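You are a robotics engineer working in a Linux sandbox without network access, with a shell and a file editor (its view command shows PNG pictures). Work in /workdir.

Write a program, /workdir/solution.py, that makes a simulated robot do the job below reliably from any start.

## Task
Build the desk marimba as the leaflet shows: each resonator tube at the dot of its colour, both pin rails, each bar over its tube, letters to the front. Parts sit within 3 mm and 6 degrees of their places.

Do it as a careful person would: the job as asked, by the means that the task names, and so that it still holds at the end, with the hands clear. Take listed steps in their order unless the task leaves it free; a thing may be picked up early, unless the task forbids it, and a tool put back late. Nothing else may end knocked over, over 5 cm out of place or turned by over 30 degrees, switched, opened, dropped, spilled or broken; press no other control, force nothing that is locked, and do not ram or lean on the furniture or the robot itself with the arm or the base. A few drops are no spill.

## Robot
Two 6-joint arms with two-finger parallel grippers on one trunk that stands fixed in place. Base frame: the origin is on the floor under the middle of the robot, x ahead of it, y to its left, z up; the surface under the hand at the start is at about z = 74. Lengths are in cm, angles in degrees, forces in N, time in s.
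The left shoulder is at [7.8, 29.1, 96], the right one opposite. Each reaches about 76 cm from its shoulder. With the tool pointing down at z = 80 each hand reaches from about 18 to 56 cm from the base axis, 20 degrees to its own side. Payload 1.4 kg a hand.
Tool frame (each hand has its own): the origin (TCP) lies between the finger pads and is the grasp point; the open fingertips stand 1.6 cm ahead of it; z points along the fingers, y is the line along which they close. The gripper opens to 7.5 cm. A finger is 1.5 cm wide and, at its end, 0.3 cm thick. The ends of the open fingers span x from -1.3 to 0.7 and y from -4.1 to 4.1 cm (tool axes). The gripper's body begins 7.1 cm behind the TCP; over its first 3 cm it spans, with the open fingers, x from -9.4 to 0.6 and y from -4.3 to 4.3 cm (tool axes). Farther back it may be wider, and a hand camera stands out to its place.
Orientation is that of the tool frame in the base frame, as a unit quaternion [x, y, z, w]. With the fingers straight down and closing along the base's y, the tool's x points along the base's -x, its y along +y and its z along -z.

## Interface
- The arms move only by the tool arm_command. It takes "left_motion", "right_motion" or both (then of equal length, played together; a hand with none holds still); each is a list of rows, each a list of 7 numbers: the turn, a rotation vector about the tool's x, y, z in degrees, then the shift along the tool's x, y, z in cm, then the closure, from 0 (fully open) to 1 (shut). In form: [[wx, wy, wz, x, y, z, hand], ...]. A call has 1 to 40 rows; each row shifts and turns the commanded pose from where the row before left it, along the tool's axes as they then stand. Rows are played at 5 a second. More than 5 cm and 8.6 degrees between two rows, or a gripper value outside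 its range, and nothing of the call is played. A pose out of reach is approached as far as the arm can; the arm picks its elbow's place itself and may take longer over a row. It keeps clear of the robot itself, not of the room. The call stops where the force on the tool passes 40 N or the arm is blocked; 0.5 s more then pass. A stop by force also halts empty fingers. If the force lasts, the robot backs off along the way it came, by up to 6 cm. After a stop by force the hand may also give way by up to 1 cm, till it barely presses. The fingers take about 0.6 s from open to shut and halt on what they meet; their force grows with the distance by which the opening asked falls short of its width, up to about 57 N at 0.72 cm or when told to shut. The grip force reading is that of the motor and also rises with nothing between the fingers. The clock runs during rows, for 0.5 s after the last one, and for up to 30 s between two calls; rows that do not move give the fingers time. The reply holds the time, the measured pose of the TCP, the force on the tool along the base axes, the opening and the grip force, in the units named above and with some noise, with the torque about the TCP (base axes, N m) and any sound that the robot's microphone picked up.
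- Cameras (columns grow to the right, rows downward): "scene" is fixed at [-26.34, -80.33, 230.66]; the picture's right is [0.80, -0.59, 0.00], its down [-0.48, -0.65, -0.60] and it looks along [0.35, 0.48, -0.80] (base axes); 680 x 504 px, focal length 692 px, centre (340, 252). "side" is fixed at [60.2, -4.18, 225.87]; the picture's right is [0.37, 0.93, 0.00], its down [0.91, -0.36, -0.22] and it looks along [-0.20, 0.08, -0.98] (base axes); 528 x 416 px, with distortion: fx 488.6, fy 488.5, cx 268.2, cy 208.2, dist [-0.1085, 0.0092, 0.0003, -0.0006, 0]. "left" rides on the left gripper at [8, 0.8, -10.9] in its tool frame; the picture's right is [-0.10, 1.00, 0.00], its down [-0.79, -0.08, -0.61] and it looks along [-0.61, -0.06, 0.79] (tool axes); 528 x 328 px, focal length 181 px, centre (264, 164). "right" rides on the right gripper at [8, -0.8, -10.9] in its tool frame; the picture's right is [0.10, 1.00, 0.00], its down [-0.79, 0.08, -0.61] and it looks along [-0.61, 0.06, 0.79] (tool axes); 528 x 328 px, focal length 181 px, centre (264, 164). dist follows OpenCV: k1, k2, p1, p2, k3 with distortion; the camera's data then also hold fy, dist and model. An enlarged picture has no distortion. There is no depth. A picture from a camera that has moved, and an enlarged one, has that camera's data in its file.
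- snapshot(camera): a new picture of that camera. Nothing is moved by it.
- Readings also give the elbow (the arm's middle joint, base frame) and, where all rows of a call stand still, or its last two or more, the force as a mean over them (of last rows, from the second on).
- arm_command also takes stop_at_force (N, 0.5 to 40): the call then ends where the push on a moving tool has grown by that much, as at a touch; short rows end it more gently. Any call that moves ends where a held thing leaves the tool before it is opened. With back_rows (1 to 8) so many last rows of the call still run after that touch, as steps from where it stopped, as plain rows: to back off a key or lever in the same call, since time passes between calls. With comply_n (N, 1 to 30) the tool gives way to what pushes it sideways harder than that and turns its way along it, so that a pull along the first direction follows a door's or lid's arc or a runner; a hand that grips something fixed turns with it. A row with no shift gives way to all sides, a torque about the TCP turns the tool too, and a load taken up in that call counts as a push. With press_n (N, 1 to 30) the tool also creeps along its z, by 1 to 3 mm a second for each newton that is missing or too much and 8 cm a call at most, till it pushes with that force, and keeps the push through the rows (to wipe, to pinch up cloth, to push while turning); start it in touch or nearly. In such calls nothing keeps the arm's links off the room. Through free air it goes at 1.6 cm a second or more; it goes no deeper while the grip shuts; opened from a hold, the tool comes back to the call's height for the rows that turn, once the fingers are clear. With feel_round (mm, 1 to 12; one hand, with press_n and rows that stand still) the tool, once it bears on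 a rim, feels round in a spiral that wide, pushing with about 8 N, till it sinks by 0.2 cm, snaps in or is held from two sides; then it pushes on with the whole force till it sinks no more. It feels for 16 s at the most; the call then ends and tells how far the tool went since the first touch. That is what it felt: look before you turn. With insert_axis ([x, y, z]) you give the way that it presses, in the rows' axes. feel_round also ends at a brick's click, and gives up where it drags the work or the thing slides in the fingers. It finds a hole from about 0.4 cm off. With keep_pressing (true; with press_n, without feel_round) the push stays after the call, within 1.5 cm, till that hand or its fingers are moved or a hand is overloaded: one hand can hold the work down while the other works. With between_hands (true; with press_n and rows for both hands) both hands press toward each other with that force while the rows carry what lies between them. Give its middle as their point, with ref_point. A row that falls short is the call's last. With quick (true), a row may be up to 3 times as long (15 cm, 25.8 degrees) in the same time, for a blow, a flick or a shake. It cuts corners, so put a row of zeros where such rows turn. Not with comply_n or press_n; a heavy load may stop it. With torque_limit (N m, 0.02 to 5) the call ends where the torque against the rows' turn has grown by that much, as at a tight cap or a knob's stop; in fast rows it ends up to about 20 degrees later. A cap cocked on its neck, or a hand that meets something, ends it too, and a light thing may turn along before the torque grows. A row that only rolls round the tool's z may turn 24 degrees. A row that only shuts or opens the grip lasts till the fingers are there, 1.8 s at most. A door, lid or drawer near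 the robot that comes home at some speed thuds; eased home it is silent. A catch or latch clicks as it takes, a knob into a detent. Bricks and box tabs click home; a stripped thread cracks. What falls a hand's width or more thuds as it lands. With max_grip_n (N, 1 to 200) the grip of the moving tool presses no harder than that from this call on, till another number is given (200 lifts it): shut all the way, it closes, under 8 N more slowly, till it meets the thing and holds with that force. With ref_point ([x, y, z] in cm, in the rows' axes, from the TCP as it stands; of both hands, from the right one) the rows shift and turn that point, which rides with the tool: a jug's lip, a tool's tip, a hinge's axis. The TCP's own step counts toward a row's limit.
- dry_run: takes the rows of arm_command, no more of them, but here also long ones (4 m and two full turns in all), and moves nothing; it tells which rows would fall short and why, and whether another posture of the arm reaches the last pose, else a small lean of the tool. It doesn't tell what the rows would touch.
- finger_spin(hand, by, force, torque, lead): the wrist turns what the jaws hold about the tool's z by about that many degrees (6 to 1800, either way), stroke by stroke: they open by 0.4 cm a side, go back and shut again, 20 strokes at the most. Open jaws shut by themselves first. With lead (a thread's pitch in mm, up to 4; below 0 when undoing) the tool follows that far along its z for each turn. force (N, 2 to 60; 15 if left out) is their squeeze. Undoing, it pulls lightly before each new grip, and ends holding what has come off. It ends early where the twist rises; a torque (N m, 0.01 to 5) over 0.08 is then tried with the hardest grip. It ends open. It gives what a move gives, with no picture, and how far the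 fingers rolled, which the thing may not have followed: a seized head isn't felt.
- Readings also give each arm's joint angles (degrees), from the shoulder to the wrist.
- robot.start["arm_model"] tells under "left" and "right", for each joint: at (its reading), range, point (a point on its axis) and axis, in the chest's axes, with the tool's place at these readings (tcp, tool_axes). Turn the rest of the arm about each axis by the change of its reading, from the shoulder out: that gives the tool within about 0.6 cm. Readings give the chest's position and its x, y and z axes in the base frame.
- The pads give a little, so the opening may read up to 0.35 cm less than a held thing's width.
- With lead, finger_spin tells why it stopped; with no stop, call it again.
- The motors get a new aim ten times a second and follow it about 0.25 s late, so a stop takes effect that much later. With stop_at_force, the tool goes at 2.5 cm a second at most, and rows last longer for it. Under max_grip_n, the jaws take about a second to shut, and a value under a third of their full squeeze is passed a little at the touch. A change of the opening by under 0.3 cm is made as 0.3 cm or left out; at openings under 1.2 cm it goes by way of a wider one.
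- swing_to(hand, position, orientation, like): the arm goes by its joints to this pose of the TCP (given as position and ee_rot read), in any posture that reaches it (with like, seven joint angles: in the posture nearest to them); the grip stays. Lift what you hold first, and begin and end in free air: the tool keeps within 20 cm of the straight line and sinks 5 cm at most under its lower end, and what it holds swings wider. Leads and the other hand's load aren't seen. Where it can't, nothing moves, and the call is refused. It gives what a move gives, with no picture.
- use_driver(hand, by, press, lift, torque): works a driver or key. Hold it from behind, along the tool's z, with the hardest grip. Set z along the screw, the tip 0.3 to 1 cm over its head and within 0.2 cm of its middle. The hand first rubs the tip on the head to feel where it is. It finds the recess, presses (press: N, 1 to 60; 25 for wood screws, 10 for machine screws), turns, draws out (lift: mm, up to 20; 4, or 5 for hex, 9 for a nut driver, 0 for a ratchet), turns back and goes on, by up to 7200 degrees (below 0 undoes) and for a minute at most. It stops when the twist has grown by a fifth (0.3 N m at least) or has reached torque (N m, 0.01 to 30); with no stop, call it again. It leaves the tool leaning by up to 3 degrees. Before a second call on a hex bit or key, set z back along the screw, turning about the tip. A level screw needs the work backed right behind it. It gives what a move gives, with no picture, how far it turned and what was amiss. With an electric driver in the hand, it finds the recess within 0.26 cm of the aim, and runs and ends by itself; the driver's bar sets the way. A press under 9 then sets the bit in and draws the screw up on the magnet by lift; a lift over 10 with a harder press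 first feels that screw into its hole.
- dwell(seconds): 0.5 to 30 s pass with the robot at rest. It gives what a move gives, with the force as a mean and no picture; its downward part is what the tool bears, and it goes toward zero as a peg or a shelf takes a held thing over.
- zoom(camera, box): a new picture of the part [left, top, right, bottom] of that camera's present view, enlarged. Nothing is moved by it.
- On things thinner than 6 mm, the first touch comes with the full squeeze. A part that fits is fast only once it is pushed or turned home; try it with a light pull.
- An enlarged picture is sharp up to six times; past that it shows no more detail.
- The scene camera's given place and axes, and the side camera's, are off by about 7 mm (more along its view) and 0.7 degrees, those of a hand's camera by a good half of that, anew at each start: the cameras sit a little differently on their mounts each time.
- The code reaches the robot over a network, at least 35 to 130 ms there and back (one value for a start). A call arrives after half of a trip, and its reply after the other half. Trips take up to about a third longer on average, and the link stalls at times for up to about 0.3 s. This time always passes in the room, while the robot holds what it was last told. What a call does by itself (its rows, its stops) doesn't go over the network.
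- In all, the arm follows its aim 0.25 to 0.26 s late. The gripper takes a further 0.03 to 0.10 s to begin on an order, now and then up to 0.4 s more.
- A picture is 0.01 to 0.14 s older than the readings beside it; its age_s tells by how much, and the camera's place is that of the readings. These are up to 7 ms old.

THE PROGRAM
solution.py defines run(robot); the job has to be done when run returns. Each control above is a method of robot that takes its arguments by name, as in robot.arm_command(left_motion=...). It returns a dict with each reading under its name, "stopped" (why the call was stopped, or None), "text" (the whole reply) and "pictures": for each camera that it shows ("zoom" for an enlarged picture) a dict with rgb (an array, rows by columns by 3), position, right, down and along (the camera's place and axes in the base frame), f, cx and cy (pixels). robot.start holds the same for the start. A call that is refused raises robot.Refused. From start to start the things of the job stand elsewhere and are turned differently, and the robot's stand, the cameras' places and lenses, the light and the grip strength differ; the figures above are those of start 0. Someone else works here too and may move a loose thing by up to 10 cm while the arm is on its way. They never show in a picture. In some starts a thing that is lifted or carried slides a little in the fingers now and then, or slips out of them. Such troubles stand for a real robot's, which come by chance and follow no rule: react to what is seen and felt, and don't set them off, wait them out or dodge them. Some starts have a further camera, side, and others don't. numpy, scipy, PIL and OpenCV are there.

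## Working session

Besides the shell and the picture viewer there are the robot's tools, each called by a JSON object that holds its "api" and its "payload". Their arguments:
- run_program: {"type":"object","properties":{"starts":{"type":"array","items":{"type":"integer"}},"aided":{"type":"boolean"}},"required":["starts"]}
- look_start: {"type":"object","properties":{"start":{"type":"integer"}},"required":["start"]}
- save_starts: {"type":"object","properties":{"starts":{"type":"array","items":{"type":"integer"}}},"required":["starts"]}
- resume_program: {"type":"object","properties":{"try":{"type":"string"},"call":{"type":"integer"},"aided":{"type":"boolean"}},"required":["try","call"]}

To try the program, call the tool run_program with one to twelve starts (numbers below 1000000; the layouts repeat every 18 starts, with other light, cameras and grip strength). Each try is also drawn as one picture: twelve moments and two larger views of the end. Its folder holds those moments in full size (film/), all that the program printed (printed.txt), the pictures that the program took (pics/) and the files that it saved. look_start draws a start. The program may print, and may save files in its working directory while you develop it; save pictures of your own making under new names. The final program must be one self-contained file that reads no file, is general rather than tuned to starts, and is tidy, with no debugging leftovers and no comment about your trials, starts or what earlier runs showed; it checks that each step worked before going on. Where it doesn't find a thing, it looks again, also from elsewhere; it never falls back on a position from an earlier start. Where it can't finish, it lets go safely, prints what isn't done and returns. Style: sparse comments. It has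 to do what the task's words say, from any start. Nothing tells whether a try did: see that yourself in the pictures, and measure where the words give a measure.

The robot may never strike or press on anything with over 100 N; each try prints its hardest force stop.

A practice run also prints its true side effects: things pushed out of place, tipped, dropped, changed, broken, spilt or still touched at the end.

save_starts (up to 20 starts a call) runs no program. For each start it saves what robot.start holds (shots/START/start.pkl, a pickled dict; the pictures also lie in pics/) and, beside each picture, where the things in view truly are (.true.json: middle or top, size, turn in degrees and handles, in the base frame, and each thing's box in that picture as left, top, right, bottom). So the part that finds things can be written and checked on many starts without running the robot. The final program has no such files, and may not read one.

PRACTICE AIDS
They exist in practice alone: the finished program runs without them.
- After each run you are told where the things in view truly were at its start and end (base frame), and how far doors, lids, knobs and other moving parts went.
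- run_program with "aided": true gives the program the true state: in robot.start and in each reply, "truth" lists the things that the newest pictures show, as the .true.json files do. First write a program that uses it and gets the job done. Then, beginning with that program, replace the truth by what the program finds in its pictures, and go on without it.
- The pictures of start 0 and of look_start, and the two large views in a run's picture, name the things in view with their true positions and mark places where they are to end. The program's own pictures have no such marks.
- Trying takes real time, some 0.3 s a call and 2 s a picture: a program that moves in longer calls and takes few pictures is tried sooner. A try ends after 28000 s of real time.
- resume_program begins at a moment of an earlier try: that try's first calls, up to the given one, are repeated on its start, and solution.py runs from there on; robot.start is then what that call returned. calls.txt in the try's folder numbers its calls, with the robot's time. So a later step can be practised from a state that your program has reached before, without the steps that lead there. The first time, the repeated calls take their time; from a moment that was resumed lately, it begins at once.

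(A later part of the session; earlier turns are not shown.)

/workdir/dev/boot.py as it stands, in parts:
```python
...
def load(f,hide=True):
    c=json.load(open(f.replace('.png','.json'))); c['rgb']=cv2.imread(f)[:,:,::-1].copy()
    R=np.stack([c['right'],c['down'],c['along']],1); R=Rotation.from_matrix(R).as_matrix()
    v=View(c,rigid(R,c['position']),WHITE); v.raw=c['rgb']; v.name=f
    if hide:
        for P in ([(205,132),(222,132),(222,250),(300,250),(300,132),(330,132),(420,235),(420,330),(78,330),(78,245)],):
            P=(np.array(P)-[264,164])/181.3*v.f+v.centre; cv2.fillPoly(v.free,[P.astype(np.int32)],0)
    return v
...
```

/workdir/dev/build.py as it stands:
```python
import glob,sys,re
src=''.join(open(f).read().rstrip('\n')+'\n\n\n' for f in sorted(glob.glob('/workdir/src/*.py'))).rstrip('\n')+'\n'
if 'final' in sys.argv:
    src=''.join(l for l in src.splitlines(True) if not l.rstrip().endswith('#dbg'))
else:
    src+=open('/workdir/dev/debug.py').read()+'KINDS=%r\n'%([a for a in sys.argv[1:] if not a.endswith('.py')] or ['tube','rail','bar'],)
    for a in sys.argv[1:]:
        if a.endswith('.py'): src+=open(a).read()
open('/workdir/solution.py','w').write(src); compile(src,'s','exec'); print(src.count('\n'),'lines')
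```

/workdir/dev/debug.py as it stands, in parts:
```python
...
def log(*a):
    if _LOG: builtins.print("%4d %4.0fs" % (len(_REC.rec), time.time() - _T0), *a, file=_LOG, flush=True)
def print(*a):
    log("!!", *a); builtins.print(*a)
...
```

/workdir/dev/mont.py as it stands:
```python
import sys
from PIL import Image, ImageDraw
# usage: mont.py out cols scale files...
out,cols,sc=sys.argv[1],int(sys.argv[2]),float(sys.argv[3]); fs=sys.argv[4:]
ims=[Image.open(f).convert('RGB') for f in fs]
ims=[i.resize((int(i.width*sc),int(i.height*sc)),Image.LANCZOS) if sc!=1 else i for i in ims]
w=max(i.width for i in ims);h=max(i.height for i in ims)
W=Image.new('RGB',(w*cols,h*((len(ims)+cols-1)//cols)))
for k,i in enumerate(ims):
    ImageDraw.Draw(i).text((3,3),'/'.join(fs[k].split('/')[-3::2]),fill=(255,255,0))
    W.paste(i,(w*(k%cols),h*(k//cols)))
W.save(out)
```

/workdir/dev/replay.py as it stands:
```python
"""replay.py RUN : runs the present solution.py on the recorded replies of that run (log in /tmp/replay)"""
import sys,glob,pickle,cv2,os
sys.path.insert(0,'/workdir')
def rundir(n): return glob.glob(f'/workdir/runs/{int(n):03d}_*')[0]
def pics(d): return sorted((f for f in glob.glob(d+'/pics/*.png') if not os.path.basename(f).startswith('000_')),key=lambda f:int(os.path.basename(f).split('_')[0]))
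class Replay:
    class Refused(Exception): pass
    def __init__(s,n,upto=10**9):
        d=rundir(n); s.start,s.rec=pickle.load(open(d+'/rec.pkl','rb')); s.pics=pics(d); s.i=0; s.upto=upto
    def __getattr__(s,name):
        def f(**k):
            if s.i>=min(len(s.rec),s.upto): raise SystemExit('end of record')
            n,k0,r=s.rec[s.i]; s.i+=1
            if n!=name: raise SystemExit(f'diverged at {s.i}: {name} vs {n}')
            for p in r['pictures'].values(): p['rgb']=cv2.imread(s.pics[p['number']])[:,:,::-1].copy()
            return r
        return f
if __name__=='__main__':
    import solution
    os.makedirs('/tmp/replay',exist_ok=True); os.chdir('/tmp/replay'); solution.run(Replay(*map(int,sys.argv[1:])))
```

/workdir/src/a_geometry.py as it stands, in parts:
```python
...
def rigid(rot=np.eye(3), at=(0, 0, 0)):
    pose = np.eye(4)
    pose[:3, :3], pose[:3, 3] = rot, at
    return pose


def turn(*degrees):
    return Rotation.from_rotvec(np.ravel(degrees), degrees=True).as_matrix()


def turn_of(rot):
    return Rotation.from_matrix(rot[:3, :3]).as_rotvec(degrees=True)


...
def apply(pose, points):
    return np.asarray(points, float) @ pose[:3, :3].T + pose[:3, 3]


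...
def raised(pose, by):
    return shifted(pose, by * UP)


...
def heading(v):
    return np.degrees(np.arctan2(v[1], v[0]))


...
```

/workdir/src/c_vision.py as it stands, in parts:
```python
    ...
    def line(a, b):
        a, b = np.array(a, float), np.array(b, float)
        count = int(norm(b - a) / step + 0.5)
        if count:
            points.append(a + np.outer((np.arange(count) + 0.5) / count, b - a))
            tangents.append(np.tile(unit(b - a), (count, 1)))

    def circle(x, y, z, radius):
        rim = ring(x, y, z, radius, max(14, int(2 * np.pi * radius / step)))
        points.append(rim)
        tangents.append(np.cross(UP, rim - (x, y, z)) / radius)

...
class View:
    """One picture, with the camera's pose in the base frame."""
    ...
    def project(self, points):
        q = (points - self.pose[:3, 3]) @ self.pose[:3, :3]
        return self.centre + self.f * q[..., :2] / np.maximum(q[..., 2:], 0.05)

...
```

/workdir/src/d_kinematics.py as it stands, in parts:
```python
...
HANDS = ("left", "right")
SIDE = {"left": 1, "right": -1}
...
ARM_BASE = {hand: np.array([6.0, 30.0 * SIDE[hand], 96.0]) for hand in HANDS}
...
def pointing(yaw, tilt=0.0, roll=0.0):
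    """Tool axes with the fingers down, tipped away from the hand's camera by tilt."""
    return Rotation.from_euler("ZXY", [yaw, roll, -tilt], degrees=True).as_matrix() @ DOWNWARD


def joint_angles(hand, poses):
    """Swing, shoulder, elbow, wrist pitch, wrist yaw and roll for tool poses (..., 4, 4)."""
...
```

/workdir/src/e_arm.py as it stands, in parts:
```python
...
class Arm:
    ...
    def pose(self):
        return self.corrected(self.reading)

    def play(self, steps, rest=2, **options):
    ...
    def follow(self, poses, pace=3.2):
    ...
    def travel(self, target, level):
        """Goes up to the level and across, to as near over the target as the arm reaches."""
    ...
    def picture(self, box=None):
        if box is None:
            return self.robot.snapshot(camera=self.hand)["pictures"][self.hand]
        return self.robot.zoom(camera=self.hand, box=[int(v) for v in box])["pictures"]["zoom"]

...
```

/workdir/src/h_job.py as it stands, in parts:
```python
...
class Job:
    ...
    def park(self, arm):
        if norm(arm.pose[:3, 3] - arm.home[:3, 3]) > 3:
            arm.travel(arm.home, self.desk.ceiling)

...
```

View /tmp/a.png

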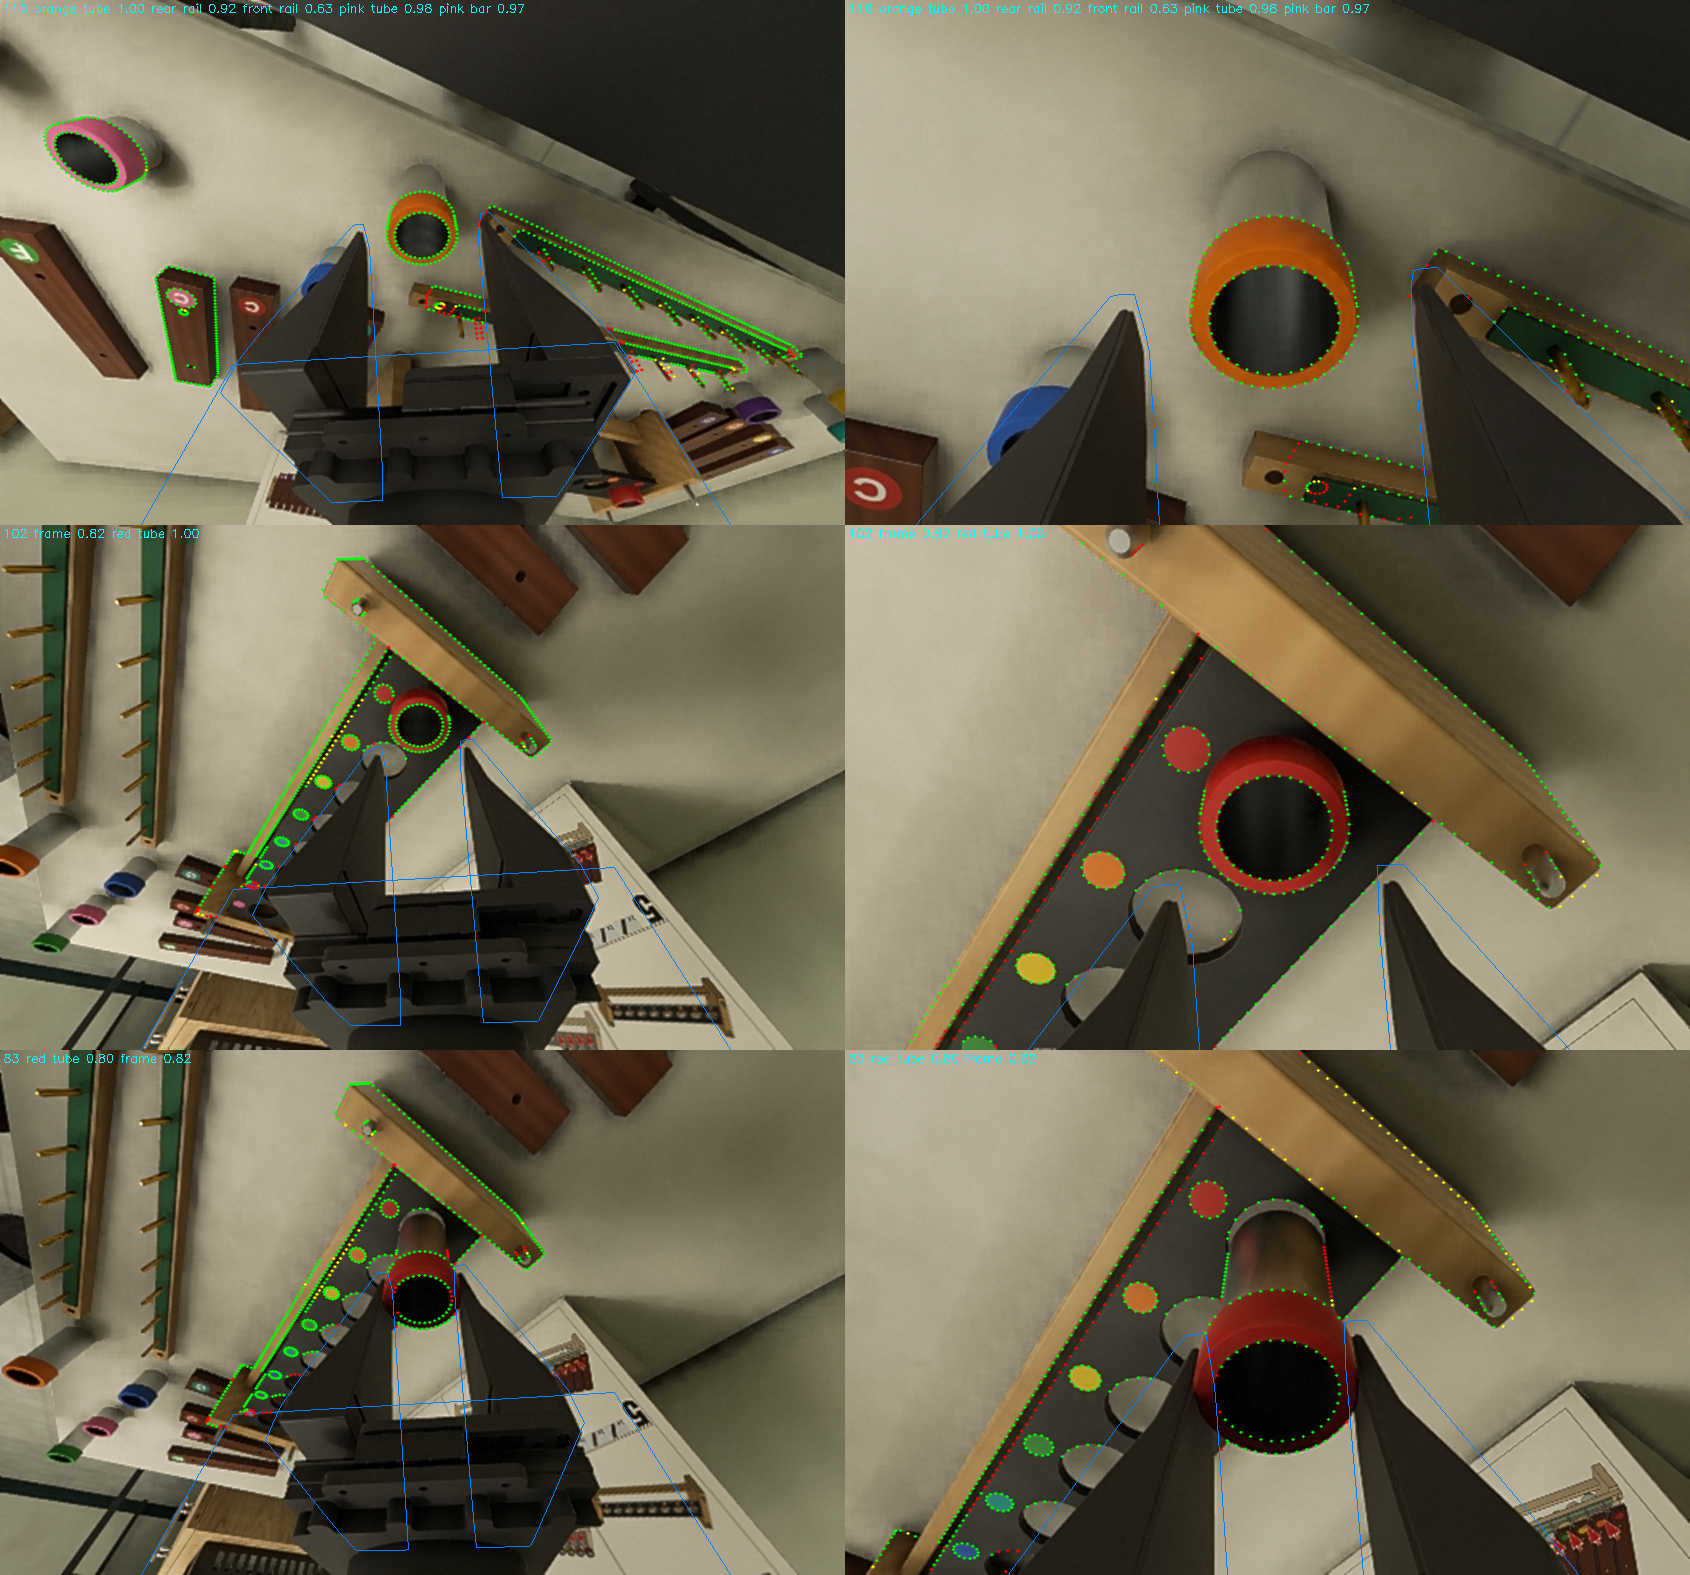

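```bash
cd /workdir; L=runs/007_start1/log.txt; grep -E "offsets|=====.*tube$|put|plan" $L | cut -c1-5,12-130 | sed 's/offsets//' | awk '{print}' | sed -n '13,140p' | cut -c1-100
cat > /tmp/e1.py <<'EOF'
def _run(robot):
    job=Job(robot); L,R=job.arms
    job.park(L); job.park(R)
    t=rigid(pointing(90,40),(23,-21.5,79))
    R.travel(t,88); R.follow([t],1.5)
    R.picture()
    v=View(R.picture(),R.pose@R.mount,R.white)
    for z in (74.8,79.6):
        u,w=v.project(np.array([22.9,-17.6,z])); R.picture([u-52,w-32,u+52,w+32])
    R.follow([raised(t,10)])
EOF
python3 dev/build.py /tmp/e1.py
```

```text
 107 ===== orange tube
 107 plan orange tube left (23.5 -17.5 80.8 y28 t-0 r0) total 4.5 here 0.6 seat 3.9
 131    0.73/518 [-0.27 -0.35  2.51] [-1.25  0.6  -0.65] [ 4.5 -1.9 -0.6]
 134    0.77/527 [ 0.21 -0.02  1.6 ] [ 0.14  0.66 -0.63] [ 3.8 -0.9  0.5]
 137    0.75/501 [ 0.14 -0.18  0.9 ] [-0.15  0.58 -0.65] [ 0.4 -1.2 -0.5]
 140    0.76/498 [0.   0.11 0.89] [ 0.17  0.89 -0.51] [-1.6  0.6 -0.4]
 143    0.72/493 [-0.03  0.04  0.36] [-0.    0.84 -0.59] [-3.7  1.7 -0.8]
 146    0.70/495 [-0.08 -0.03 -0.26] [-0.26  0.69 -0.54] [ 0.7 -0.5  1.5]
 149    0.72/488 [-0.03  0.09 -0.52] [-0.    0.92 -0.64] [-0.9  0.6  0.5]
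 152    0.71/445 [-0.08 -0.   -2.34] [-0.01  0.92 -0.57] [0.2 0.5 0.3]
 155    0.73/359 [ 0.04  0.22 -4.19] [ 0.39  1.06 -0.6 ] [-3.4  2.4 -0.7]
 158    0.78/358 [-0.05  0.05 -4.88] [ 0.52  0.93 -0.62] [-2.   0.7  1.1]
 162 ===== yellow tube
 162 plan yellow tube left (25.1 28.7 80.0 y-30 t-0 r0) total 4.1 here 0.1 seat 4.0
 181    0.90/355 [-0.35 -0.41  2.61] [-0.58  0.11  0.41] [ 4.4 -2.7 -0.4]
 184    0.90/357 [0.   0.13 2.15] [-0.19  0.84  0.28] [-1.   0.2 -0.3]
 187    0.90/303 [-0.04 -0.18  0.39] [-0.89  0.54  0.1 ] [ 4.2 -2.6 -0.3]
 190    0.93/320 [0.15 0.22 0.73] [-0.46  1.14  0.11] [-1.5  1.5 -0.9]
 193    0.90/298 [-0.09 -0.27  0.13] [-0.91  0.57  0.09] [ 4.8 -1.8 -1. ]
 196    0.92/319 [0.19 0.31 0.78] [-0.42  1.33 -0.02] [-4.8  2.6 -0.6]
 199    0.92/300 [ 0.06 -0.    0.28] [-0.92  0.26 -0.32] [-0.4  0.2  0.5]
 202    0.93/294 [ 0.02 -0.02  0.23] [-0.81 -0.16 -0.11] [-4.2  1.8 -0.2]
 205    0.89/288 [-0.12 -0.21 -0.17] [-1.04 -0.44 -0.07] [ 0.4 -1.1 -0.3]
 208    0.87/294 [-0.06 -0.07 -0.81] [-1.14 -0.59 -0.08] [-4.   1.4 -0.1]
 211    0.81/263 [ 0.01  0.05 -2.5 ] [-0.92 -0.44 -0.07] [0.1 0.1 0.4]
 214    0.80/218 [-0.01 -0.08 -3.99] [-0.79 -0.61 -0.03] [ 0.4 -1.   3.6]
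 218 ===== green tube
 218 plan green tube right (23.7 -42.1 79.5 y-61 t10 r0) total 9.8 here 0.0 seat inf
 240   put (36.1 9.3 74.0 y-45 t0 r-0) [-0.7 -0.9  0.1]
 244 plan green tube left (36.1 9.3 79.5 y-29 t-0 r0) total 4.1 here 0.1 seat 4.0
 264    0.89/583 [-0.02 -0.38  2.5 ] [-0.53  0.37  0.04] [ 3.7 -1.4  0.5]
 267    0.89/642 [0.12 0.02 2.04] [-0.64 -0.14  0.  ] [-3.3  1.8 -1. ]
 270    0.88/616 [-0.01  0.07  0.84] [-0.8  -0.29 -0.  ] [ 1.1 -0.7  1.4]
 273    0.89/617 [0.01 0.12 0.68] [-0.76 -0.42  0.01] [ 0.7  0.1 -0.4]
 276    0.87/591 [-0.08 -0.11  0.17] [-0.88  0.04  0.  ] [ 2.4 -1.8  0.6]
 279    0.89/628 [0.07 0.33 0.46] [-0.6  -0.54 -0.1 ] [-4.5  1.7  0.2]
 282    0.88/544 [-0.21 -0.4  -0.15] [-0.79  0.71 -0.15] [ 3.1 -1.9  0.1]
 285    0.89/636 [0.1  0.36 0.66] [-0.71 -0.36 -0.11] [-3.1  1.4 -2. ]
 288    0.87/564 [-0.23 -0.42 -0.17] [-0.73  1.06 -0.15] [ 3.6 -1.9  0.2]
 291    0.86/633 [0.15 0.58 0.07] [-0.38 -0.19 -0.08] [-3.8  1.5 -0.2]
 294    0.89/604 [ 0.07  0.25 -0.23] [-0.47 -0.89 -0.11] [ 2.3 -0.2  8.3]
 297    0.86/554 [-0.2  -0.47  0.51] [-0.47  0.69 -0.18] [ 0.7  0.2 -1.2]
 300    0.89/651 [0.07 0.12 1.4 ] [-0.63 -0.06 -0.16] [-2.6  1.9 -0.5]
 303    0.89/595 [-0.08 -0.24  0.53] [-0.62  0.68 -0.19] [-2.5  0.6 -0.4]
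 306    0.90/628 [ 0.02 -0.05  0.51] [-0.68  0.44 -0.18] [-3.   1.5 -0.7]
 309    0.88/617 [ 0.01 -0.06 -0.28] [-0.66  0.68 -0.19] [-2.8  1.6  0.5]
 312    0.88/617 [ 0.05  0.01 -0.64] [-0.64  0.55 -0.19] [0.5 0.2 0.6]
 315    0.88/573 [-0.07 -0.11 -2.48] [-0.18  0.94 -0.18] [-3.7  1.1  0. ]
 318    0.87/530 [ 0.03  0.14 -3.59] [-0.23  0.78 -0.21] [ 0.  -0.2  0.2]
 322 ===== teal tube
 322 plan teal tube left (31.1 40.6 78.8 y29 t-0 r0) total 4.5 here 0.1 seat 4.3
 341    0.86/609 [-0.13 -0.48  2.41] [-0.83  0.9  -0.14] [ 4.8 -2.  -0.1]
 344    0.87/679 [0.03 0.03 2.08] [-0.88  0.39 -0.01] [-4.7  2.1 -1. ]
 347    0.87/644 [-0.09 -0.01  0.89] [-0.97  0.73  0.1 ] [-1.5  0.9 -0.7]
 350    0.87/638 [-0.04  0.09  0.57] [-0.94  0.79  0.1 ] [-3.2  2.5  0.3]
 353    0.88/619 [-0.1  -0.02  0.09] [-0.85  1.05  0.11] [-0.8  0.4 -0.9]
 356    0.85/639 [0.08 0.41 0.52] [-0.63  0.19  0.14] [-3.6  2.1 -0.1]
 359    0.85/576 [-0.29 -0.47 -0.14] [-0.74  1.73  0.02] [ 4.7 -2.3  1.8]
 362    0.88/611 [-0.03  0.02  0.03] [-0.72  0.27  0.07] [ 0.2 -0.2 -1.1]
 365    0.88/603 [ 0.01  0.06 -0.22] [-0.73  0.14  0.09] [ 3.9 -1.9  0.3]
 368    0.84/571 [-0.04 -0.02 -0.74] [-0.51  0.22  0.11] [ 4.3 -2.4  0.5]
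 371    0.83/586 [ 0.1   0.17 -1.9 ] [-0.24 -0.2  -0.03] [-0.8  0.2  0.3]
 374    0.82/482 [ 0.11 -0.08 -2.55] [-0.53 -0.2   0.  ] [ 2.2 -1.7  9.2]
 377    0.84/483 [ 0.12 -0.07 -2.55] [-0.55 -0.46  0.03] [ 2.6 -1.6 14.2]
 380    0.83/478 [ 0.14 -0.07 -2.55] [-0.96 -0.58  0.15] [ 2.1  0.8 17.3]
 383    0.85/474 [ 0.16 -0.08 -2.53] [-1.48 -0.75  0.28] [-2.   2.  21.4]
 387 ===== blue tube
 387 plan blue tube right (31.2 -21.9 78.2 y15 t-0 r0) total 4.4 here 0.1 seat 4.2
 408    0.86/504 [ 0.09 -0.31  2.72] [-1.08 -1.25  1.39] [-4.  -2.4 -1. ]
 411    0.85/481 [ 0.02 -0.14  0.89] [-1.17 -0.89  1.4 ] [3.6 2.4 0. ]
 414    0.87/472 [-0.18  0.16  1.23] [-1.27 -0.18  1.39] [-3.7 -2.6 -0.6]
 417    0.85/486 [ 0.12 -0.01  0.57] [-0.18 -0.82  1.36] [2.6 0.5 0.4]
 420    0.85/487 [-0.01  0.01  0.47] [-0.03 -0.66  1.37] [-1.7 -1.   0.2]
 423    0.84/481 [-0.05  0.04 -0.28] [ 0.02 -0.54  1.38] [-1.4 -1.   0.6]
 426    0.82/494 [ 0.02 -0.08 -0.53] [-0.06 -0.58  1.4 ] [3.1 1.9 7.4]
 429    0.82/480 [-0.02 -0.06 -0.55] [-1.11 -0.39  0.96] [-1.  -4.8 23.1]
 438   put (36.1 3.5 74.1 y-30 t-0 r0) [0.1 0.3 1.3]
 449 plan blue tube right (36.8 1.3 78.2 y74 t-0 r0) total 4.4 here 0.1 seat 4.2
 456 plan blue tube left (38.4 11.8 78.2 y-105 t-0 r0) total 4.8 here 0.4 seat 4.4
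 465 plan blue tube right (39.6 10.2 78.2 y150 t-0 r0) total 5.3 here 0.9 seat 4.4
 486    0.85/525 [0.17 0.08 2.79] [-0.67  0.46 -1.04] [-4.5 -3.   0. ]
 489    0.87/533 [ 0.37 -0.29  1.02] [-1.19 -0.69 -1.03] [4.2 2.8 0.1]
 492    0.87/540 [-0.06  0.3   1.34] [-1.    0.26 -0.95] [-4.5 -2.8 -1.3]
 495    0.84/516 [ 0.23 -0.37 -0.12] [-1.21 -0.99 -0.84] [5.2 2.4 0.5]
 498    0.85/526 [-0.25  0.35  0.78] [ 0.23 -0.17 -0.3 ] [-3.6 -2.4 -0.5]
 501    0.88/515 [ 0.42 -0.62 -0.16] [ 0.13 -2.01 -0.31] [3.9 2.8 1.6]
 504    0.86/515 [-0.16  0.24 -0.02] [ 0.48  0.22 -0.28] [ 5.   2.3 -1. ]
 507    0.87/518 [-0.04  0.04  0.19] [ 0.41  0.24 -0.35] [5.  2.3 0.5]
 510    0.87/515 [ 0.02  0.07 -0.08] [ 0.64  0.18 -0.34] [3.2 1.5 0.3]
 513    0.86/519 [ 0.02  0.03 -0.77] [ 0.86  0.07 -0.36] [3.1 1.9 0.2]
 516    0.83/503 [ 0.14  0.02 -2.22] [ 1.47  0.02 -0.52] [4.4 1.4 2.7]
 519    0.86/489 [-0.01  0.2  -2.22] [ 1.4   0.28 -0.53] [-4.2 -4.2  1.7]
 522    0.86/495 [-0.09  0.12 -2.24] [-0.69  0.54 -1.12] [1.6 1.  6.6]
 525    0.85/496 [-0.1   0.13 -2.26] [-0.83  0.83 -1.19] [3.2 0.2 8.7]
 529 ===== purple tube
 529 plan purple tube left (32.3 29.5 77.7 y17 t-10 r0) total 8.0 here 0.5 seat 7.4
 551   put (35.9 9.4 74.0 y180 t0 r0) [-0.9  0.2  0.3]
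 555 plan purple tube right (36.0 9.5 77.8 y121 t-0 r0) total 4.3 here 0.3 seat 3.9
 578   put (36.1 3.5 74.0 y-0 t-0 r0) [-0.1  0.6  1.1]
 582 plan purple tube right (36.1 3.6 77.8 y90 t-0 r0) total 4.2 here 0.2 seat 4.0
 601    0.85/312 [ 0.06 -0.25  2.99] [ 0.16 -0.1   0.07] [-1.9 -1.   0.9]
 604    0.83/334 [-0.03 -0.09  1.5 ] [-0.3   0.38  0.05] [-1.9 -0.6  0.2]
 607    0.81/317 [-0.13  0.04  1.09] [-0.07  0.18  0.11] [-0.2  0.3  0.2]
 610    0.82/299 [-0.    0.02  0.52] [-0.16  0.38  0.09] [0.3 0.1 1.2]
 613    0.80/290 [ 0.09 -0.12  0.07] [-0.19  0.62  0.08] [1.4 1.1 0.4]
 616    0.87/282 [-0.23  0.3   0.6 ] [0.21 0.15 0.12] [-4.  -3.   0.3]
 619    0.81/303 [ 0.31 -0.43 -0.22] [-0.43  1.22  0.08] [4.  1.8 0.5]
 622    0.80/276 [0.15 0.14 0.17] [-0.32  0.19  0.05] [-0.8  0.  -1.1]
 625    0.85/280 [-0.04  0.08  0.25] [-0.53  0.03  0.37] [ 4.4  1.4 -1.2]
 628    0.82/282 [ 0.2  -0.24 -0.21] [-0.81  0.38  0.34] [3.6 3.2 1. ]
 631    0.78/296 [-0.24  0.28 -0.18] [-0.32 -0.49  0.48] [-4.3 -2.6 -0.6]
 634    0.83/308 [-0.15  0.06  0.95] [-0.55 -0.41  0.57] [ 2.8  0.8 -0.7]
 637    0.83/315 [-0.   -0.13  1.07] [-0.67 -0.13  0.61] [ 0.7  0.6 -0.4]
 640    0.83/314 [ 0.05 -0.11  1.  ] [-0.86 -0.12  0.65] [-1.  -0.6 -0.6]
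 643    0.84/302 [-0.03 -0.01  0.65] [-0.65 -0.5   0.54] [-0.2  0.   0.4]
 646    0.84/279 [ 0.04  0.   -0.18] [-0.9  -0.31  0.53] [-2.6 -1.9  0.1]
 649    0.81/280 [-0.02  0.06 -0.63] [-0.68 -0.34  0.53] [-1.8 -1.7  0.4]
 652    0.84/222 [-0.05  0.06 -1.86] [-0.56 -0.37  0.53] [0.3 0.1 1.5]
 656 ===== pink tube
 656 plan pink tube right (26.6 -34.2 77.5 y-0 t-0 r0) total 3.9 here 0.1 seat 3.8
 675    0.89/441 [ 0.36 -0.01  2.68] [-0.18  0.63  1.28] [1.9 1.1 1.5]
 678    0.89/434 [0.04 0.1  1.65] [-0.45  0.57  1.25] [-4.5 -3.1 -0.8]
 681    0.90/418 [-0.02  0.06  0.81] [-0.53  0.46  1.26] [1.5 0.1 1.2]
 684    0.91/417 [-0.05  0.03  0.72] [-0.93  0.06  1.28] [-3.1 -2.  -0.5]
 687    0.82/391 [ 0.01 -0.12  0.11] [-1.08 -0.    1.34] [0.9 0.5 1.1]
 690    0.90/425 [-0.24  0.32  0.36] [-0.76 -0.16  1.24] [-4.4 -3.1 -0.1]
 693    0.91/338 [ 0.31 -0.46 -0.25] [-2.03  0.53  1.31] [ 4.6  2.5 -0.6]
 696    0.92/404 [0.04 0.01 0.29] [-0.75 -0.31  1.24] [-0.5 -0.5 -0.9]
1379 lines
```

{"api": "resume_program", "payload": {"try": "007_start1", "call": 1}}

```text
start 1: the program ran to its end; ended at 19 s after 11 calls; force stops 0; side effects: none; picture: runs/008_start1/film.png
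truly, at the start (base frame, cm): marimba frame middle [47.0, 4.7, 78.9], turned -93.0 degrees; resonator tube middle [34.9, 47.9, 77.7], turned -92.0 degrees; tone bar middle [45.9, -26.4, 74.7], turned -86.0 degrees; resonator tube middle [22.9, -17.6, 77.2], turned -100.0 degrees; tone bar middle [46.2, 33.7, 74.7], turned -89.0 degrees; resonator tube middle [25.4, 28.5, 76.8], turned -107.0 degrees; tone bar middle [47.2, 41.1, 74.7], turned -90.0 degrees; resonator tube middle [23.8, -41.7, 76.6], turned -65.0 degrees; tone bar middle [44.8, -41.0, 74.7], turned -79.0 degrees; resonator tube middle [30.8, 40.6, 76.3], turned -75.0 degrees; tone bar middle [44.2, -18.5, 74.7], turned -95.0 degrees; resonator tube middle [31.2, -21.3, 76.0], turned -74.0 degrees; tone bar middle [48.3, 48.2, 74.7], turned -87.0 degrees; resonator tube middle [32.7, 28.0, 75.7], turned -100.0 degrees; tone bar middle [44.5, 28.5, 74.7], turned -90.0 degrees; resonator tube middle [26.8, -34.7, 75.6], turned -102.0 degrees
truly, at the end (base frame, cm): marimba frame middle [47.0, 4.7, 78.9], turned -93.0 degrees; resonator tube middle [34.9, 47.9, 77.7], turned -92.0 degrees; tone bar middle [45.9, -26.4, 74.7], turned -86.0 degrees; resonator tube middle [22.9, -17.6, 77.2], turned -100.0 degrees; tone bar middle [46.2, 33.7, 74.7], turned -89.0 degrees; resonator tube middle [25.4, 28.5, 76.8], turned -107.0 degrees; tone bar middle [47.2, 41.1, 74.7], turned -90.0 degrees; resonator tube middle [23.8, -41.7, 76.6], turned -65.0 degrees; tone bar middle [44.8, -41.0, 74.7], turned -79.0 degrees; resonator tube middle [30.8, 40.6, 76.3], turned -75.0 degrees; tone bar middle [44.2, -18.5, 74.7], turned -95.0 degrees; resonator tube middle [31.2, -21.3, 76.0], turned -74.0 degrees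; tone bar middle [48.3, 48.2, 74.7], turned -87.0 degrees; resonator tube middle [32.7, 28.0, 75.7], turned -100.0 degrees; tone bar middle [44.5, 28.5, 74.7], turned -90.0 degrees; resonator tube middle [26.8, -34.7, 75.6], turned -102.0 degrees
```

```bash
cd /workdir; cat > /tmp/c1.py <<'EOF'
import sys; sys.path[:0]=['/workdir','/workdir/dev']
from replay import *; from solution import *
import builtins; print=builtins.print
start,rec=pickle.load(open(rundir(sys.argv[1])+'/rec.pkl','rb'))
rd=lambda r,h: rigid(Rotation.from_quat(r[h+'_ee_rot']).as_matrix(),r[h+'_position'])
C={h:rd(start,h) for h in HANDS}; last=start
for i,(n,k,r) in enumerate(rec,1):
    show_=int(sys.argv[2])<=i<=int(sys.argv[3])
    if n=='arm_command':
        h=[a for a in k if 'motion' in a][0][:-7]; c0=C[h]
        for row in k[h+'_motion']: C[h]=C[h]@rigid(turn(row[:3]),row[3:6])
        R=rd(r,h); S=turn(0,0,-heading(R[:3,3]-ARM_BASE[h]))
        if show_: print('\n',i,len(k[h+'_motion']),'t%.1f'%r['clock'],'step',S@(C[h]-c0)[:3,3],'moved',S@(R-rd(last,h))[:3,3],'read-cmd',S@(R-C[h])[:3,3],S@turn_of(R[:3,:3]@C[h][:3,:3].T),'F',(S@r[h+'_ft_force']).round(0),end='')
        last=r
    elif show_:
        p=list(r['pictures'].values())[0]; print(' creep',S@(p['position']-apply(R,(8,.8*SIDE[h],-10.9))),end='')
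EOF
python3 /tmp/c1.py 7 260 312; python3 dev/mont.py /tmp/a.png 2 1.5 $(ls runs/008_start1/pics/*zoom.png)
```

```text
 260 20 t240.0 step [9.36 4.5  9.6 ] moved [9.3  4.51 9.96] read-cmd [0.03 0.04 0.  ] [-0.22 -0.25 -0.54] F [0. 0. 1.] creep [0.09 0.03 0.02]
 262 4 t241.7 step [-0.13  0.79 -1.87] moved [-0.33  0.71 -2.16] read-cmd [-0.16 -0.04 -0.28] [-0.31  0.56  0.28] F [4. 1. 0.] creep [0.1  0.06 0.  ] creep [0.1  0.06 0.  ]
 265 3 t243.1 step [ 0.36  0.16 -0.98] moved [ 0.39  0.1  -0.57] read-cmd [-0.13 -0.11  0.13] [-0.22  0.15  0.13] F [-4. -0. -1.] creep [0.1  0.07 0.03] creep [0.1  0.07 0.03]
 268 3 t244.6 step [-0.08  0.1  -1.13] moved [-0.02  0.17 -1.19] read-cmd [-0.07 -0.03  0.07] [-0.16 -0.07  0.13] F [ 1. -0.  1.] creep [0.1  0.07 0.05] creep [0.1  0.07 0.05]
 271 3 t246.1 step [-0.06 -0.04 -0.29] moved [ 0.01 -0.02 -0.2 ] read-cmd [-0.   -0.01  0.16] [-0.2  -0.24  0.13] F [ 1.  0. -0.] creep [0.13 0.05 0.02] creep [0.13 0.05 0.02]
 274 3 t247.6 step [-0.11 -0.05 -0.32] moved [-0.14 -0.08 -0.42] read-cmd [-0.03 -0.04  0.06] [-0.1   0.04  0.03] F [ 3. -0.  1.] creep [ 0.06  0.08 -0.  ] creep [ 0.05  0.07 -0.02]
 277 3 t249.0 step [ 0.14 -0.02  0.14] moved [0.35 0.07 0.23] read-cmd [0.18 0.05 0.15] [-0.07 -0.46  0.04] F [-5. -1.  0.] creep [0.1  0.09 0.03] creep [0.1  0.09 0.03]
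 280 3 t250.5 step [-0.33 -0.09 -0.21] moved [-0.64 -0.13 -0.54] read-cmd [-0.12  0.01 -0.18] [-0.28  0.43 -0.03] F [ 4. -0.  0.] creep [0.11 0.05 0.01] creep [0.11 0.05 0.01]
 283 3 t252.0 step [0.45 0.   0.42] moved [ 0.71 -0.05  0.74] read-cmd [ 0.13 -0.04  0.15] [-0.07 -0.48 -0.12] F [-3. -0. -2.] creep [0.08 0.11 0.01] creep [0.08 0.11 0.01]
 286 3 t253.5 step [-0.37 -0.08 -0.41] moved [-0.69 -0.02 -0.75] read-cmd [-0.19  0.02 -0.2 ] [-0.21  0.77 -0.13] F [4. 0. 0.] creep [0.08 0.09 0.03] creep [0.08 0.09 0.03]
 289 3 t254.9 step [ 0.48 -0.01 -0.12] moved [0.95 0.08 0.18] read-cmd [0.27 0.1  0.1 ] [-0.17 -0.43 -0.12] F [-4. -1. -0.] creep [0.09 0.07 0.03] creep [0.08 0.07 0.03]
 292 3 t256.4 step [-0.59 -0.14 -0.77] moved [-0.46 -0.14 -0.41] read-cmd [0.4  0.11 0.46] [-0.18 -0.98 -0.21] F [2. 1. 8.] creep [0.11 0.06 0.02] creep [0.11 0.06 0.02]
 295 4 t258.1 step [-0.21 -0.06  1.73] moved [-0.58 -0.12  0.94] read-cmd [ 0.04  0.04 -0.33] [-0.33  0.24 -0.28] F [ 1.  1. -1.] creep [0.07 0.08 0.01] creep [0.07 0.08 0.02]
 298 3 t259.6 step [0.51 0.05 0.4 ] moved [0.56 0.05 0.78] read-cmd [0.08 0.05 0.05] [-0.16 -0.52 -0.22] F [-3.  0. -0.] creep [0.09 0.09 0.02] creep [0.09 0.09 0.02]
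 301 3 t261.0 step [-0.15  0.01 -0.84] moved [-0.31  0.01 -0.87] read-cmd [-0.07  0.05  0.03] [-0.3   0.05 -0.28] F [-2. -1. -0.] creep [0.15 0.03 0.01] creep [0.15 0.03 0.01]
 304 3 t262.5 step [ 0.25  0.04 -0.17] moved [ 0.19  0.02 -0.04] read-cmd [-0.13  0.02  0.16] [-0.15 -0.27 -0.22] F [-3. -0. -1.] creep [0.12 0.07 0.02] creep [0.12 0.07 0.02]
 307 3 t264.0 step [ 0.03  0.04 -0.8 ] moved [ 0.02 -0.02 -0.81] read-cmd [-0.13 -0.03  0.15] [-0.21 -0.03 -0.28] F [-3. -0.  0.] creep [ 0.11  0.09 -0.  ] creep [ 0.11  0.09 -0.  ]
 310 3 t265.4 step [ 0.05  0.04 -0.42] moved [ 0.09  0.07 -0.36] read-cmd [-0.09 -0.    0.21] [-0.1  -0.17 -0.22] F [0. 0. 1.] creep [0.06 0.08 0.02] creep [0.06 0.08 0.02]
```

View /tmp/a.png

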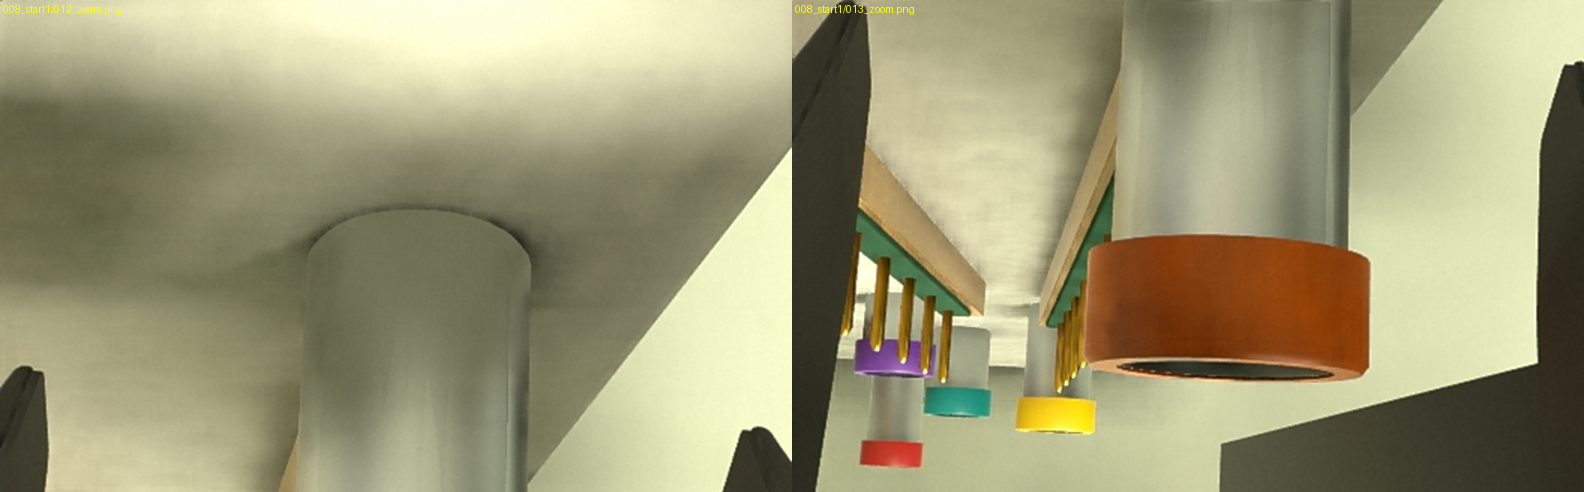

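```bash
cd /workdir; cat > /tmp/e2.py <<'EOF'
def _run(robot):
    job=Job(robot); L,R=job.arms
    C=[L.reading.copy()]; play=L.play
    def p(steps,rest=2,**k):
        for s in steps: C[0]=C[0]@rigid(turn(s[:3]),s[3:6])
        play(steps,rest,**k)
    L.play=p
    job.park(R); t=rigid(pointing(-45,5),(47,8,88)); L.travel(t,86); S=turn(0,0,28)
    e=lambda: S@(L.reading-C[0])[:3,3]
    def step(d,n=1,rest=0): L.play([[0,0,0,*(C[0][:3,:3].T@S.T@np.array(d)/n)]]*n,rest)
    for d in ((.3,0,0),(-.3,0,0),(0,0,.4),(0,0,-.4),(.1,0,0),(-.1,0,0),(0,.2,0),(0,-.2,0)):
        step(d); o=[e()]
        for k in (1,1,1,5,10): L.play([],k); o.append(e())
        log('A',d,*o)
    rng=np.random.default_rng(0)
    for n,rest in ((1,0),(1,2),(1,6),(1,15),(4,0),(4,2),(4,6),(10,0),(10,3)):
        E=[]; D=[]; at=np.zeros(3)
        for i in range(20):
            to=rng.normal(0,.2,3); step(to-at,n,rest); D.append(to-at); at=to; E.append(e())
        log('B',n,rest,'sd',np.std(E,0).round(3)*10,'mm  gain',np.diag(np.linalg.lstsq(np.array(D),np.array(E)-np.mean(E,0),rcond=None)[0]))
    for n,rest in ((1,0),(1,2),(1,8),(4,0),(4,3),(8,0)):
        E=[]
        for j in range(3):
            step((0,0,3.2),2,2)
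            for i in range(8):
                step((0,0,-.4),n,rest)
                if i>1: E.append(e())
        log('C',n,rest,'mean',np.mean(E,0)*10,'sd',np.std(E,0)*10)
EOF
python3 dev/build.py /tmp/e2.py
```

```text
1397 lines
```

{"api": "resume_program", "payload": {"try": "007_start1", "call": 1}}

```text
start 1: the program ran to its end; ended at 711 s after 394 calls; force stops 0; side effects: none; picture: runs/009_start1/film.png
truly, at the start (base frame, cm): marimba frame middle [47.0, 4.7, 78.9], turned -93.0 degrees; resonator tube middle [34.9, 47.9, 77.7], turned -92.0 degrees; tone bar middle [45.9, -26.4, 74.7], turned -86.0 degrees; resonator tube middle [22.9, -17.6, 77.2], turned -100.0 degrees; tone bar middle [46.2, 33.7, 74.7], turned -89.0 degrees; resonator tube middle [25.4, 28.5, 76.8], turned -107.0 degrees; tone bar middle [47.2, 41.1, 74.7], turned -90.0 degrees; resonator tube middle [23.8, -41.7, 76.6], turned -65.0 degrees; tone bar middle [44.8, -41.0, 74.7], turned -79.0 degrees; resonator tube middle [30.8, 40.6, 76.3], turned -75.0 degrees; tone bar middle [44.2, -18.5, 74.7], turned -95.0 degrees; resonator tube middle [31.2, -21.3, 76.0], turned -74.0 degrees; tone bar middle [48.3, 48.2, 74.7], turned -87.0 degrees; resonator tube middle [32.7, 28.0, 75.7], turned -100.0 degrees; tone bar middle [44.5, 28.5, 74.7], turned -90.0 degrees; resonator tube middle [26.8, -34.7, 75.6], turned -102.0 degrees
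truly, at the end (base frame, cm): marimba frame middle [47.0, 4.7, 78.9], turned -93.0 degrees; resonator tube middle [34.9, 47.9, 77.7], turned -92.0 degrees; tone bar middle [45.9, -26.4, 74.7], turned -86.0 degrees; resonator tube middle [22.9, -17.6, 77.2], turned -100.0 degrees; tone bar middle [46.2, 33.7, 74.7], turned -89.0 degrees; resonator tube middle [25.4, 28.5, 76.8], turned -107.0 degrees; tone bar middle [47.2, 41.1, 74.7], turned -90.0 degrees; resonator tube middle [23.8, -41.7, 76.6], turned -65.0 degrees; tone bar middle [44.8, -41.0, 74.7], turned -79.0 degrees; resonator tube middle [30.8, 40.6, 76.3], turned -75.0 degrees; tone bar middle [44.2, -18.5, 74.7], turned -95.0 degrees; resonator tube middle [31.2, -21.3, 76.0], turned -74.0 degrees; tone bar middle [48.3, 48.2, 74.7], turned -87.0 degrees; resonator tube middle [32.7, 28.0, 75.7], turned -100.0 degrees; tone bar middle [44.5, 28.5, 74.7], turned -90.0 degrees; resonator tube middle [26.8, -34.7, 75.6], turned -102.0 degrees
```

```bash
cd /workdir; cut -c11- runs/009*/log.txt
```

```text
 travel right (26.0 -38.0 98.0 y-0 t-0 r0) off [-0.23 -0.02  0.24] [-18.  -4. 108.  76.  -0. -18.]
 travel left (47.0 8.0 88.0 y-45 t5 r0) off [-0.01 -0.59  0.31] [-30.  54.  47.  73.  -2.  16.]
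 A (0.3, 0, 0) [ 0.31 -0.5   0.27] [ 0.25 -0.5   0.28] [ 0.25 -0.5   0.28] [ 0.25 -0.5   0.28] [ 0.26 -0.5   0.27] [ 0.27 -0.49  0.27]
 A (-0.3, 0, 0) [-0.08 -0.46 -0.07] [-0.02 -0.47 -0.07] [-0.02 -0.47 -0.07] [-0.02 -0.47 -0.07] [-0.02 -0.47 -0.06] [-0.02 -0.47 -0.04]
 A (0, 0, 0.4) [ 0.22 -0.43 -0.08] [ 0.23 -0.42  0.09] [ 0.23 -0.42  0.1 ] [ 0.23 -0.42  0.1 ] [ 0.25 -0.42  0.11] [ 0.26 -0.42  0.13]
 A (0, 0, -0.4) [-0.06 -0.4   0.01] [-0.01 -0.39  0.  ] [-0.02 -0.39  0.01] [-0.02 -0.39  0.01] [-0.02 -0.39  0.02] [-0.02 -0.39  0.03]
 A (0.1, 0, 0) [ 0.19 -0.37  0.26] [ 0.2  -0.37  0.26] [ 0.2  -0.37  0.26] [ 0.2  -0.37  0.26] [ 0.21 -0.37  0.26] [ 0.22 -0.36  0.26]
 A (-0.1, 0, 0) [-0.1  -0.41 -0.1 ] [-0.06 -0.4  -0.09] [-0.06 -0.4  -0.08] [-0.07 -0.41 -0.08] [-0.07 -0.41 -0.07] [-0.07 -0.41 -0.06]
 A (0, 0.2, 0) [-0.07 -0.47 -0.01] [-0.01 -0.44  0.04] [-0.01 -0.43  0.04] [-0.   -0.43  0.05] [-0.   -0.43  0.06] [ 0.01 -0.42  0.08]
 A (0, -0.2, 0) [-0.03 -0.31  0.04] [-0.03 -0.31  0.04] [-0.02 -0.3   0.05] [-0.02 -0.3   0.06] [-0.01 -0.31  0.07] [-0.08 -0.32  0.02]
 B 1 0 sd [1.89 0.61 1.75] mm  gain [ 0.6  -0.08  0.07]
 B 1 2 sd [1.32 0.57 1.74] mm  gain [ 0.24 -0.14 -0.04]
 B 1 6 sd [1.3  0.5  1.81] mm  gain [ 0.26 -0.2   0.01]
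 B 1 15 sd [1.3  0.64 1.78] mm  gain [ 0.29 -0.12  0.12]
 B 4 0 sd [1.4  0.64 1.99] mm  gain [ 0.33 -0.13 -0.13]
 B 4 2 sd [1.2  0.57 2.01] mm  gain [ 0.25 -0.19 -0.02]
 B 4 6 sd [1.11 0.6  1.86] mm  gain [ 0.35 -0.17 -0.  ]
 B 10 0 sd [1.3  0.82 1.84] mm  gain [ 0.29 -0.13 -0.06]
 B 10 3 sd [1.54 0.98 2.04] mm  gain [ 0.54 -0.21  0.12]
 C 1 0 mean [ 0.43 -3.18 -3.01] sd [0.51 0.41 0.67]
 C 1 2 mean [ 2.47 -3.49 -3.46] sd [0.64 0.38 0.57]
 C 1 8 mean [ 3.91 -3.43 -3.63] sd [0.7  0.28 0.88]
 C 4 0 mean [ 3.2  -3.63 -4.39] sd [0.74 0.29 0.9 ]
 C 4 3 mean [ 2.39 -3.36 -5.25] sd [0.44 0.28 0.75]
 C 8 0 mean [ 7.64 -4.54 -4.52] sd [4.27 0.71 1.03]
 cpu 0.879213374
```

```bash
cd /workdir; sed -n '3p;60p;380p' runs/009*/calls.txt | cut -c1-300; cat > /tmp/c2.py <<'EOF'
import sys; sys.path[:0]=['/workdir','/workdir/dev']
from replay import *; from solution import *
import builtins; print=builtins.print
start,rec=pickle.load(open(rundir(sys.argv[1])+'/rec.pkl','rb'))
rd=lambda r,h='left': rigid(Rotation.from_quat(r[h+'_ee_rot']).as_matrix(),r[h+'_position'])
C=rd(start); QC=[];QR=[];QJ=[]
for n,k,r in rec:
    if 'left_motion' in k:
        for row in np.round(k['left_motion'],2): C=C@rigid(turn(row[:3]),row[3:6])
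        QC.append(joint_angles('left',C)); QR.append(joint_angles('left',rd(r))); QJ.append(r['left_joint angles'])
QC,QR=np.array(QC),np.array(QR); E=QR-QC; D=np.diff(QC,axis=0); E=E[1:]
im=np.full((900,1500,3),255,np.uint8)
for j in range(6):
    ox,oy=250+500*(j%3),150+300*(j//3); cv2.line(im,(ox-240,oy),(ox+240,oy),(0,0,0)); cv2.line(im,(ox,oy-140),(ox,oy+140),(0,0,0)); m=np.median(E[:230,j])
    for i,(d,e) in enumerate(zip(D[:,j],E[:,j])):
        cv2.circle(im,(int(ox+np.clip(d,-1.5,1.5)*150),int(oy-np.clip(e-m,-.7,.7)*200)),2,(255,0,0) if i<48 else (0,0,255) if i<128 else (0,160,255) if i<228 else (0,160,0),-1)
    if j<4: cv2.polylines(im,[np.c_[np.arange(len(E))*3.8,640+70*j-(E[:,j]-m)*60].astype(np.int32)],False,(0,0,0))
cv2.imwrite('/tmp/a.png',im)
EOF
python3 /tmp/c2.py 9
```

```text
3 3.3 s snapshot
60 73.5 s arm_command
380 678.9 s arm_command
```

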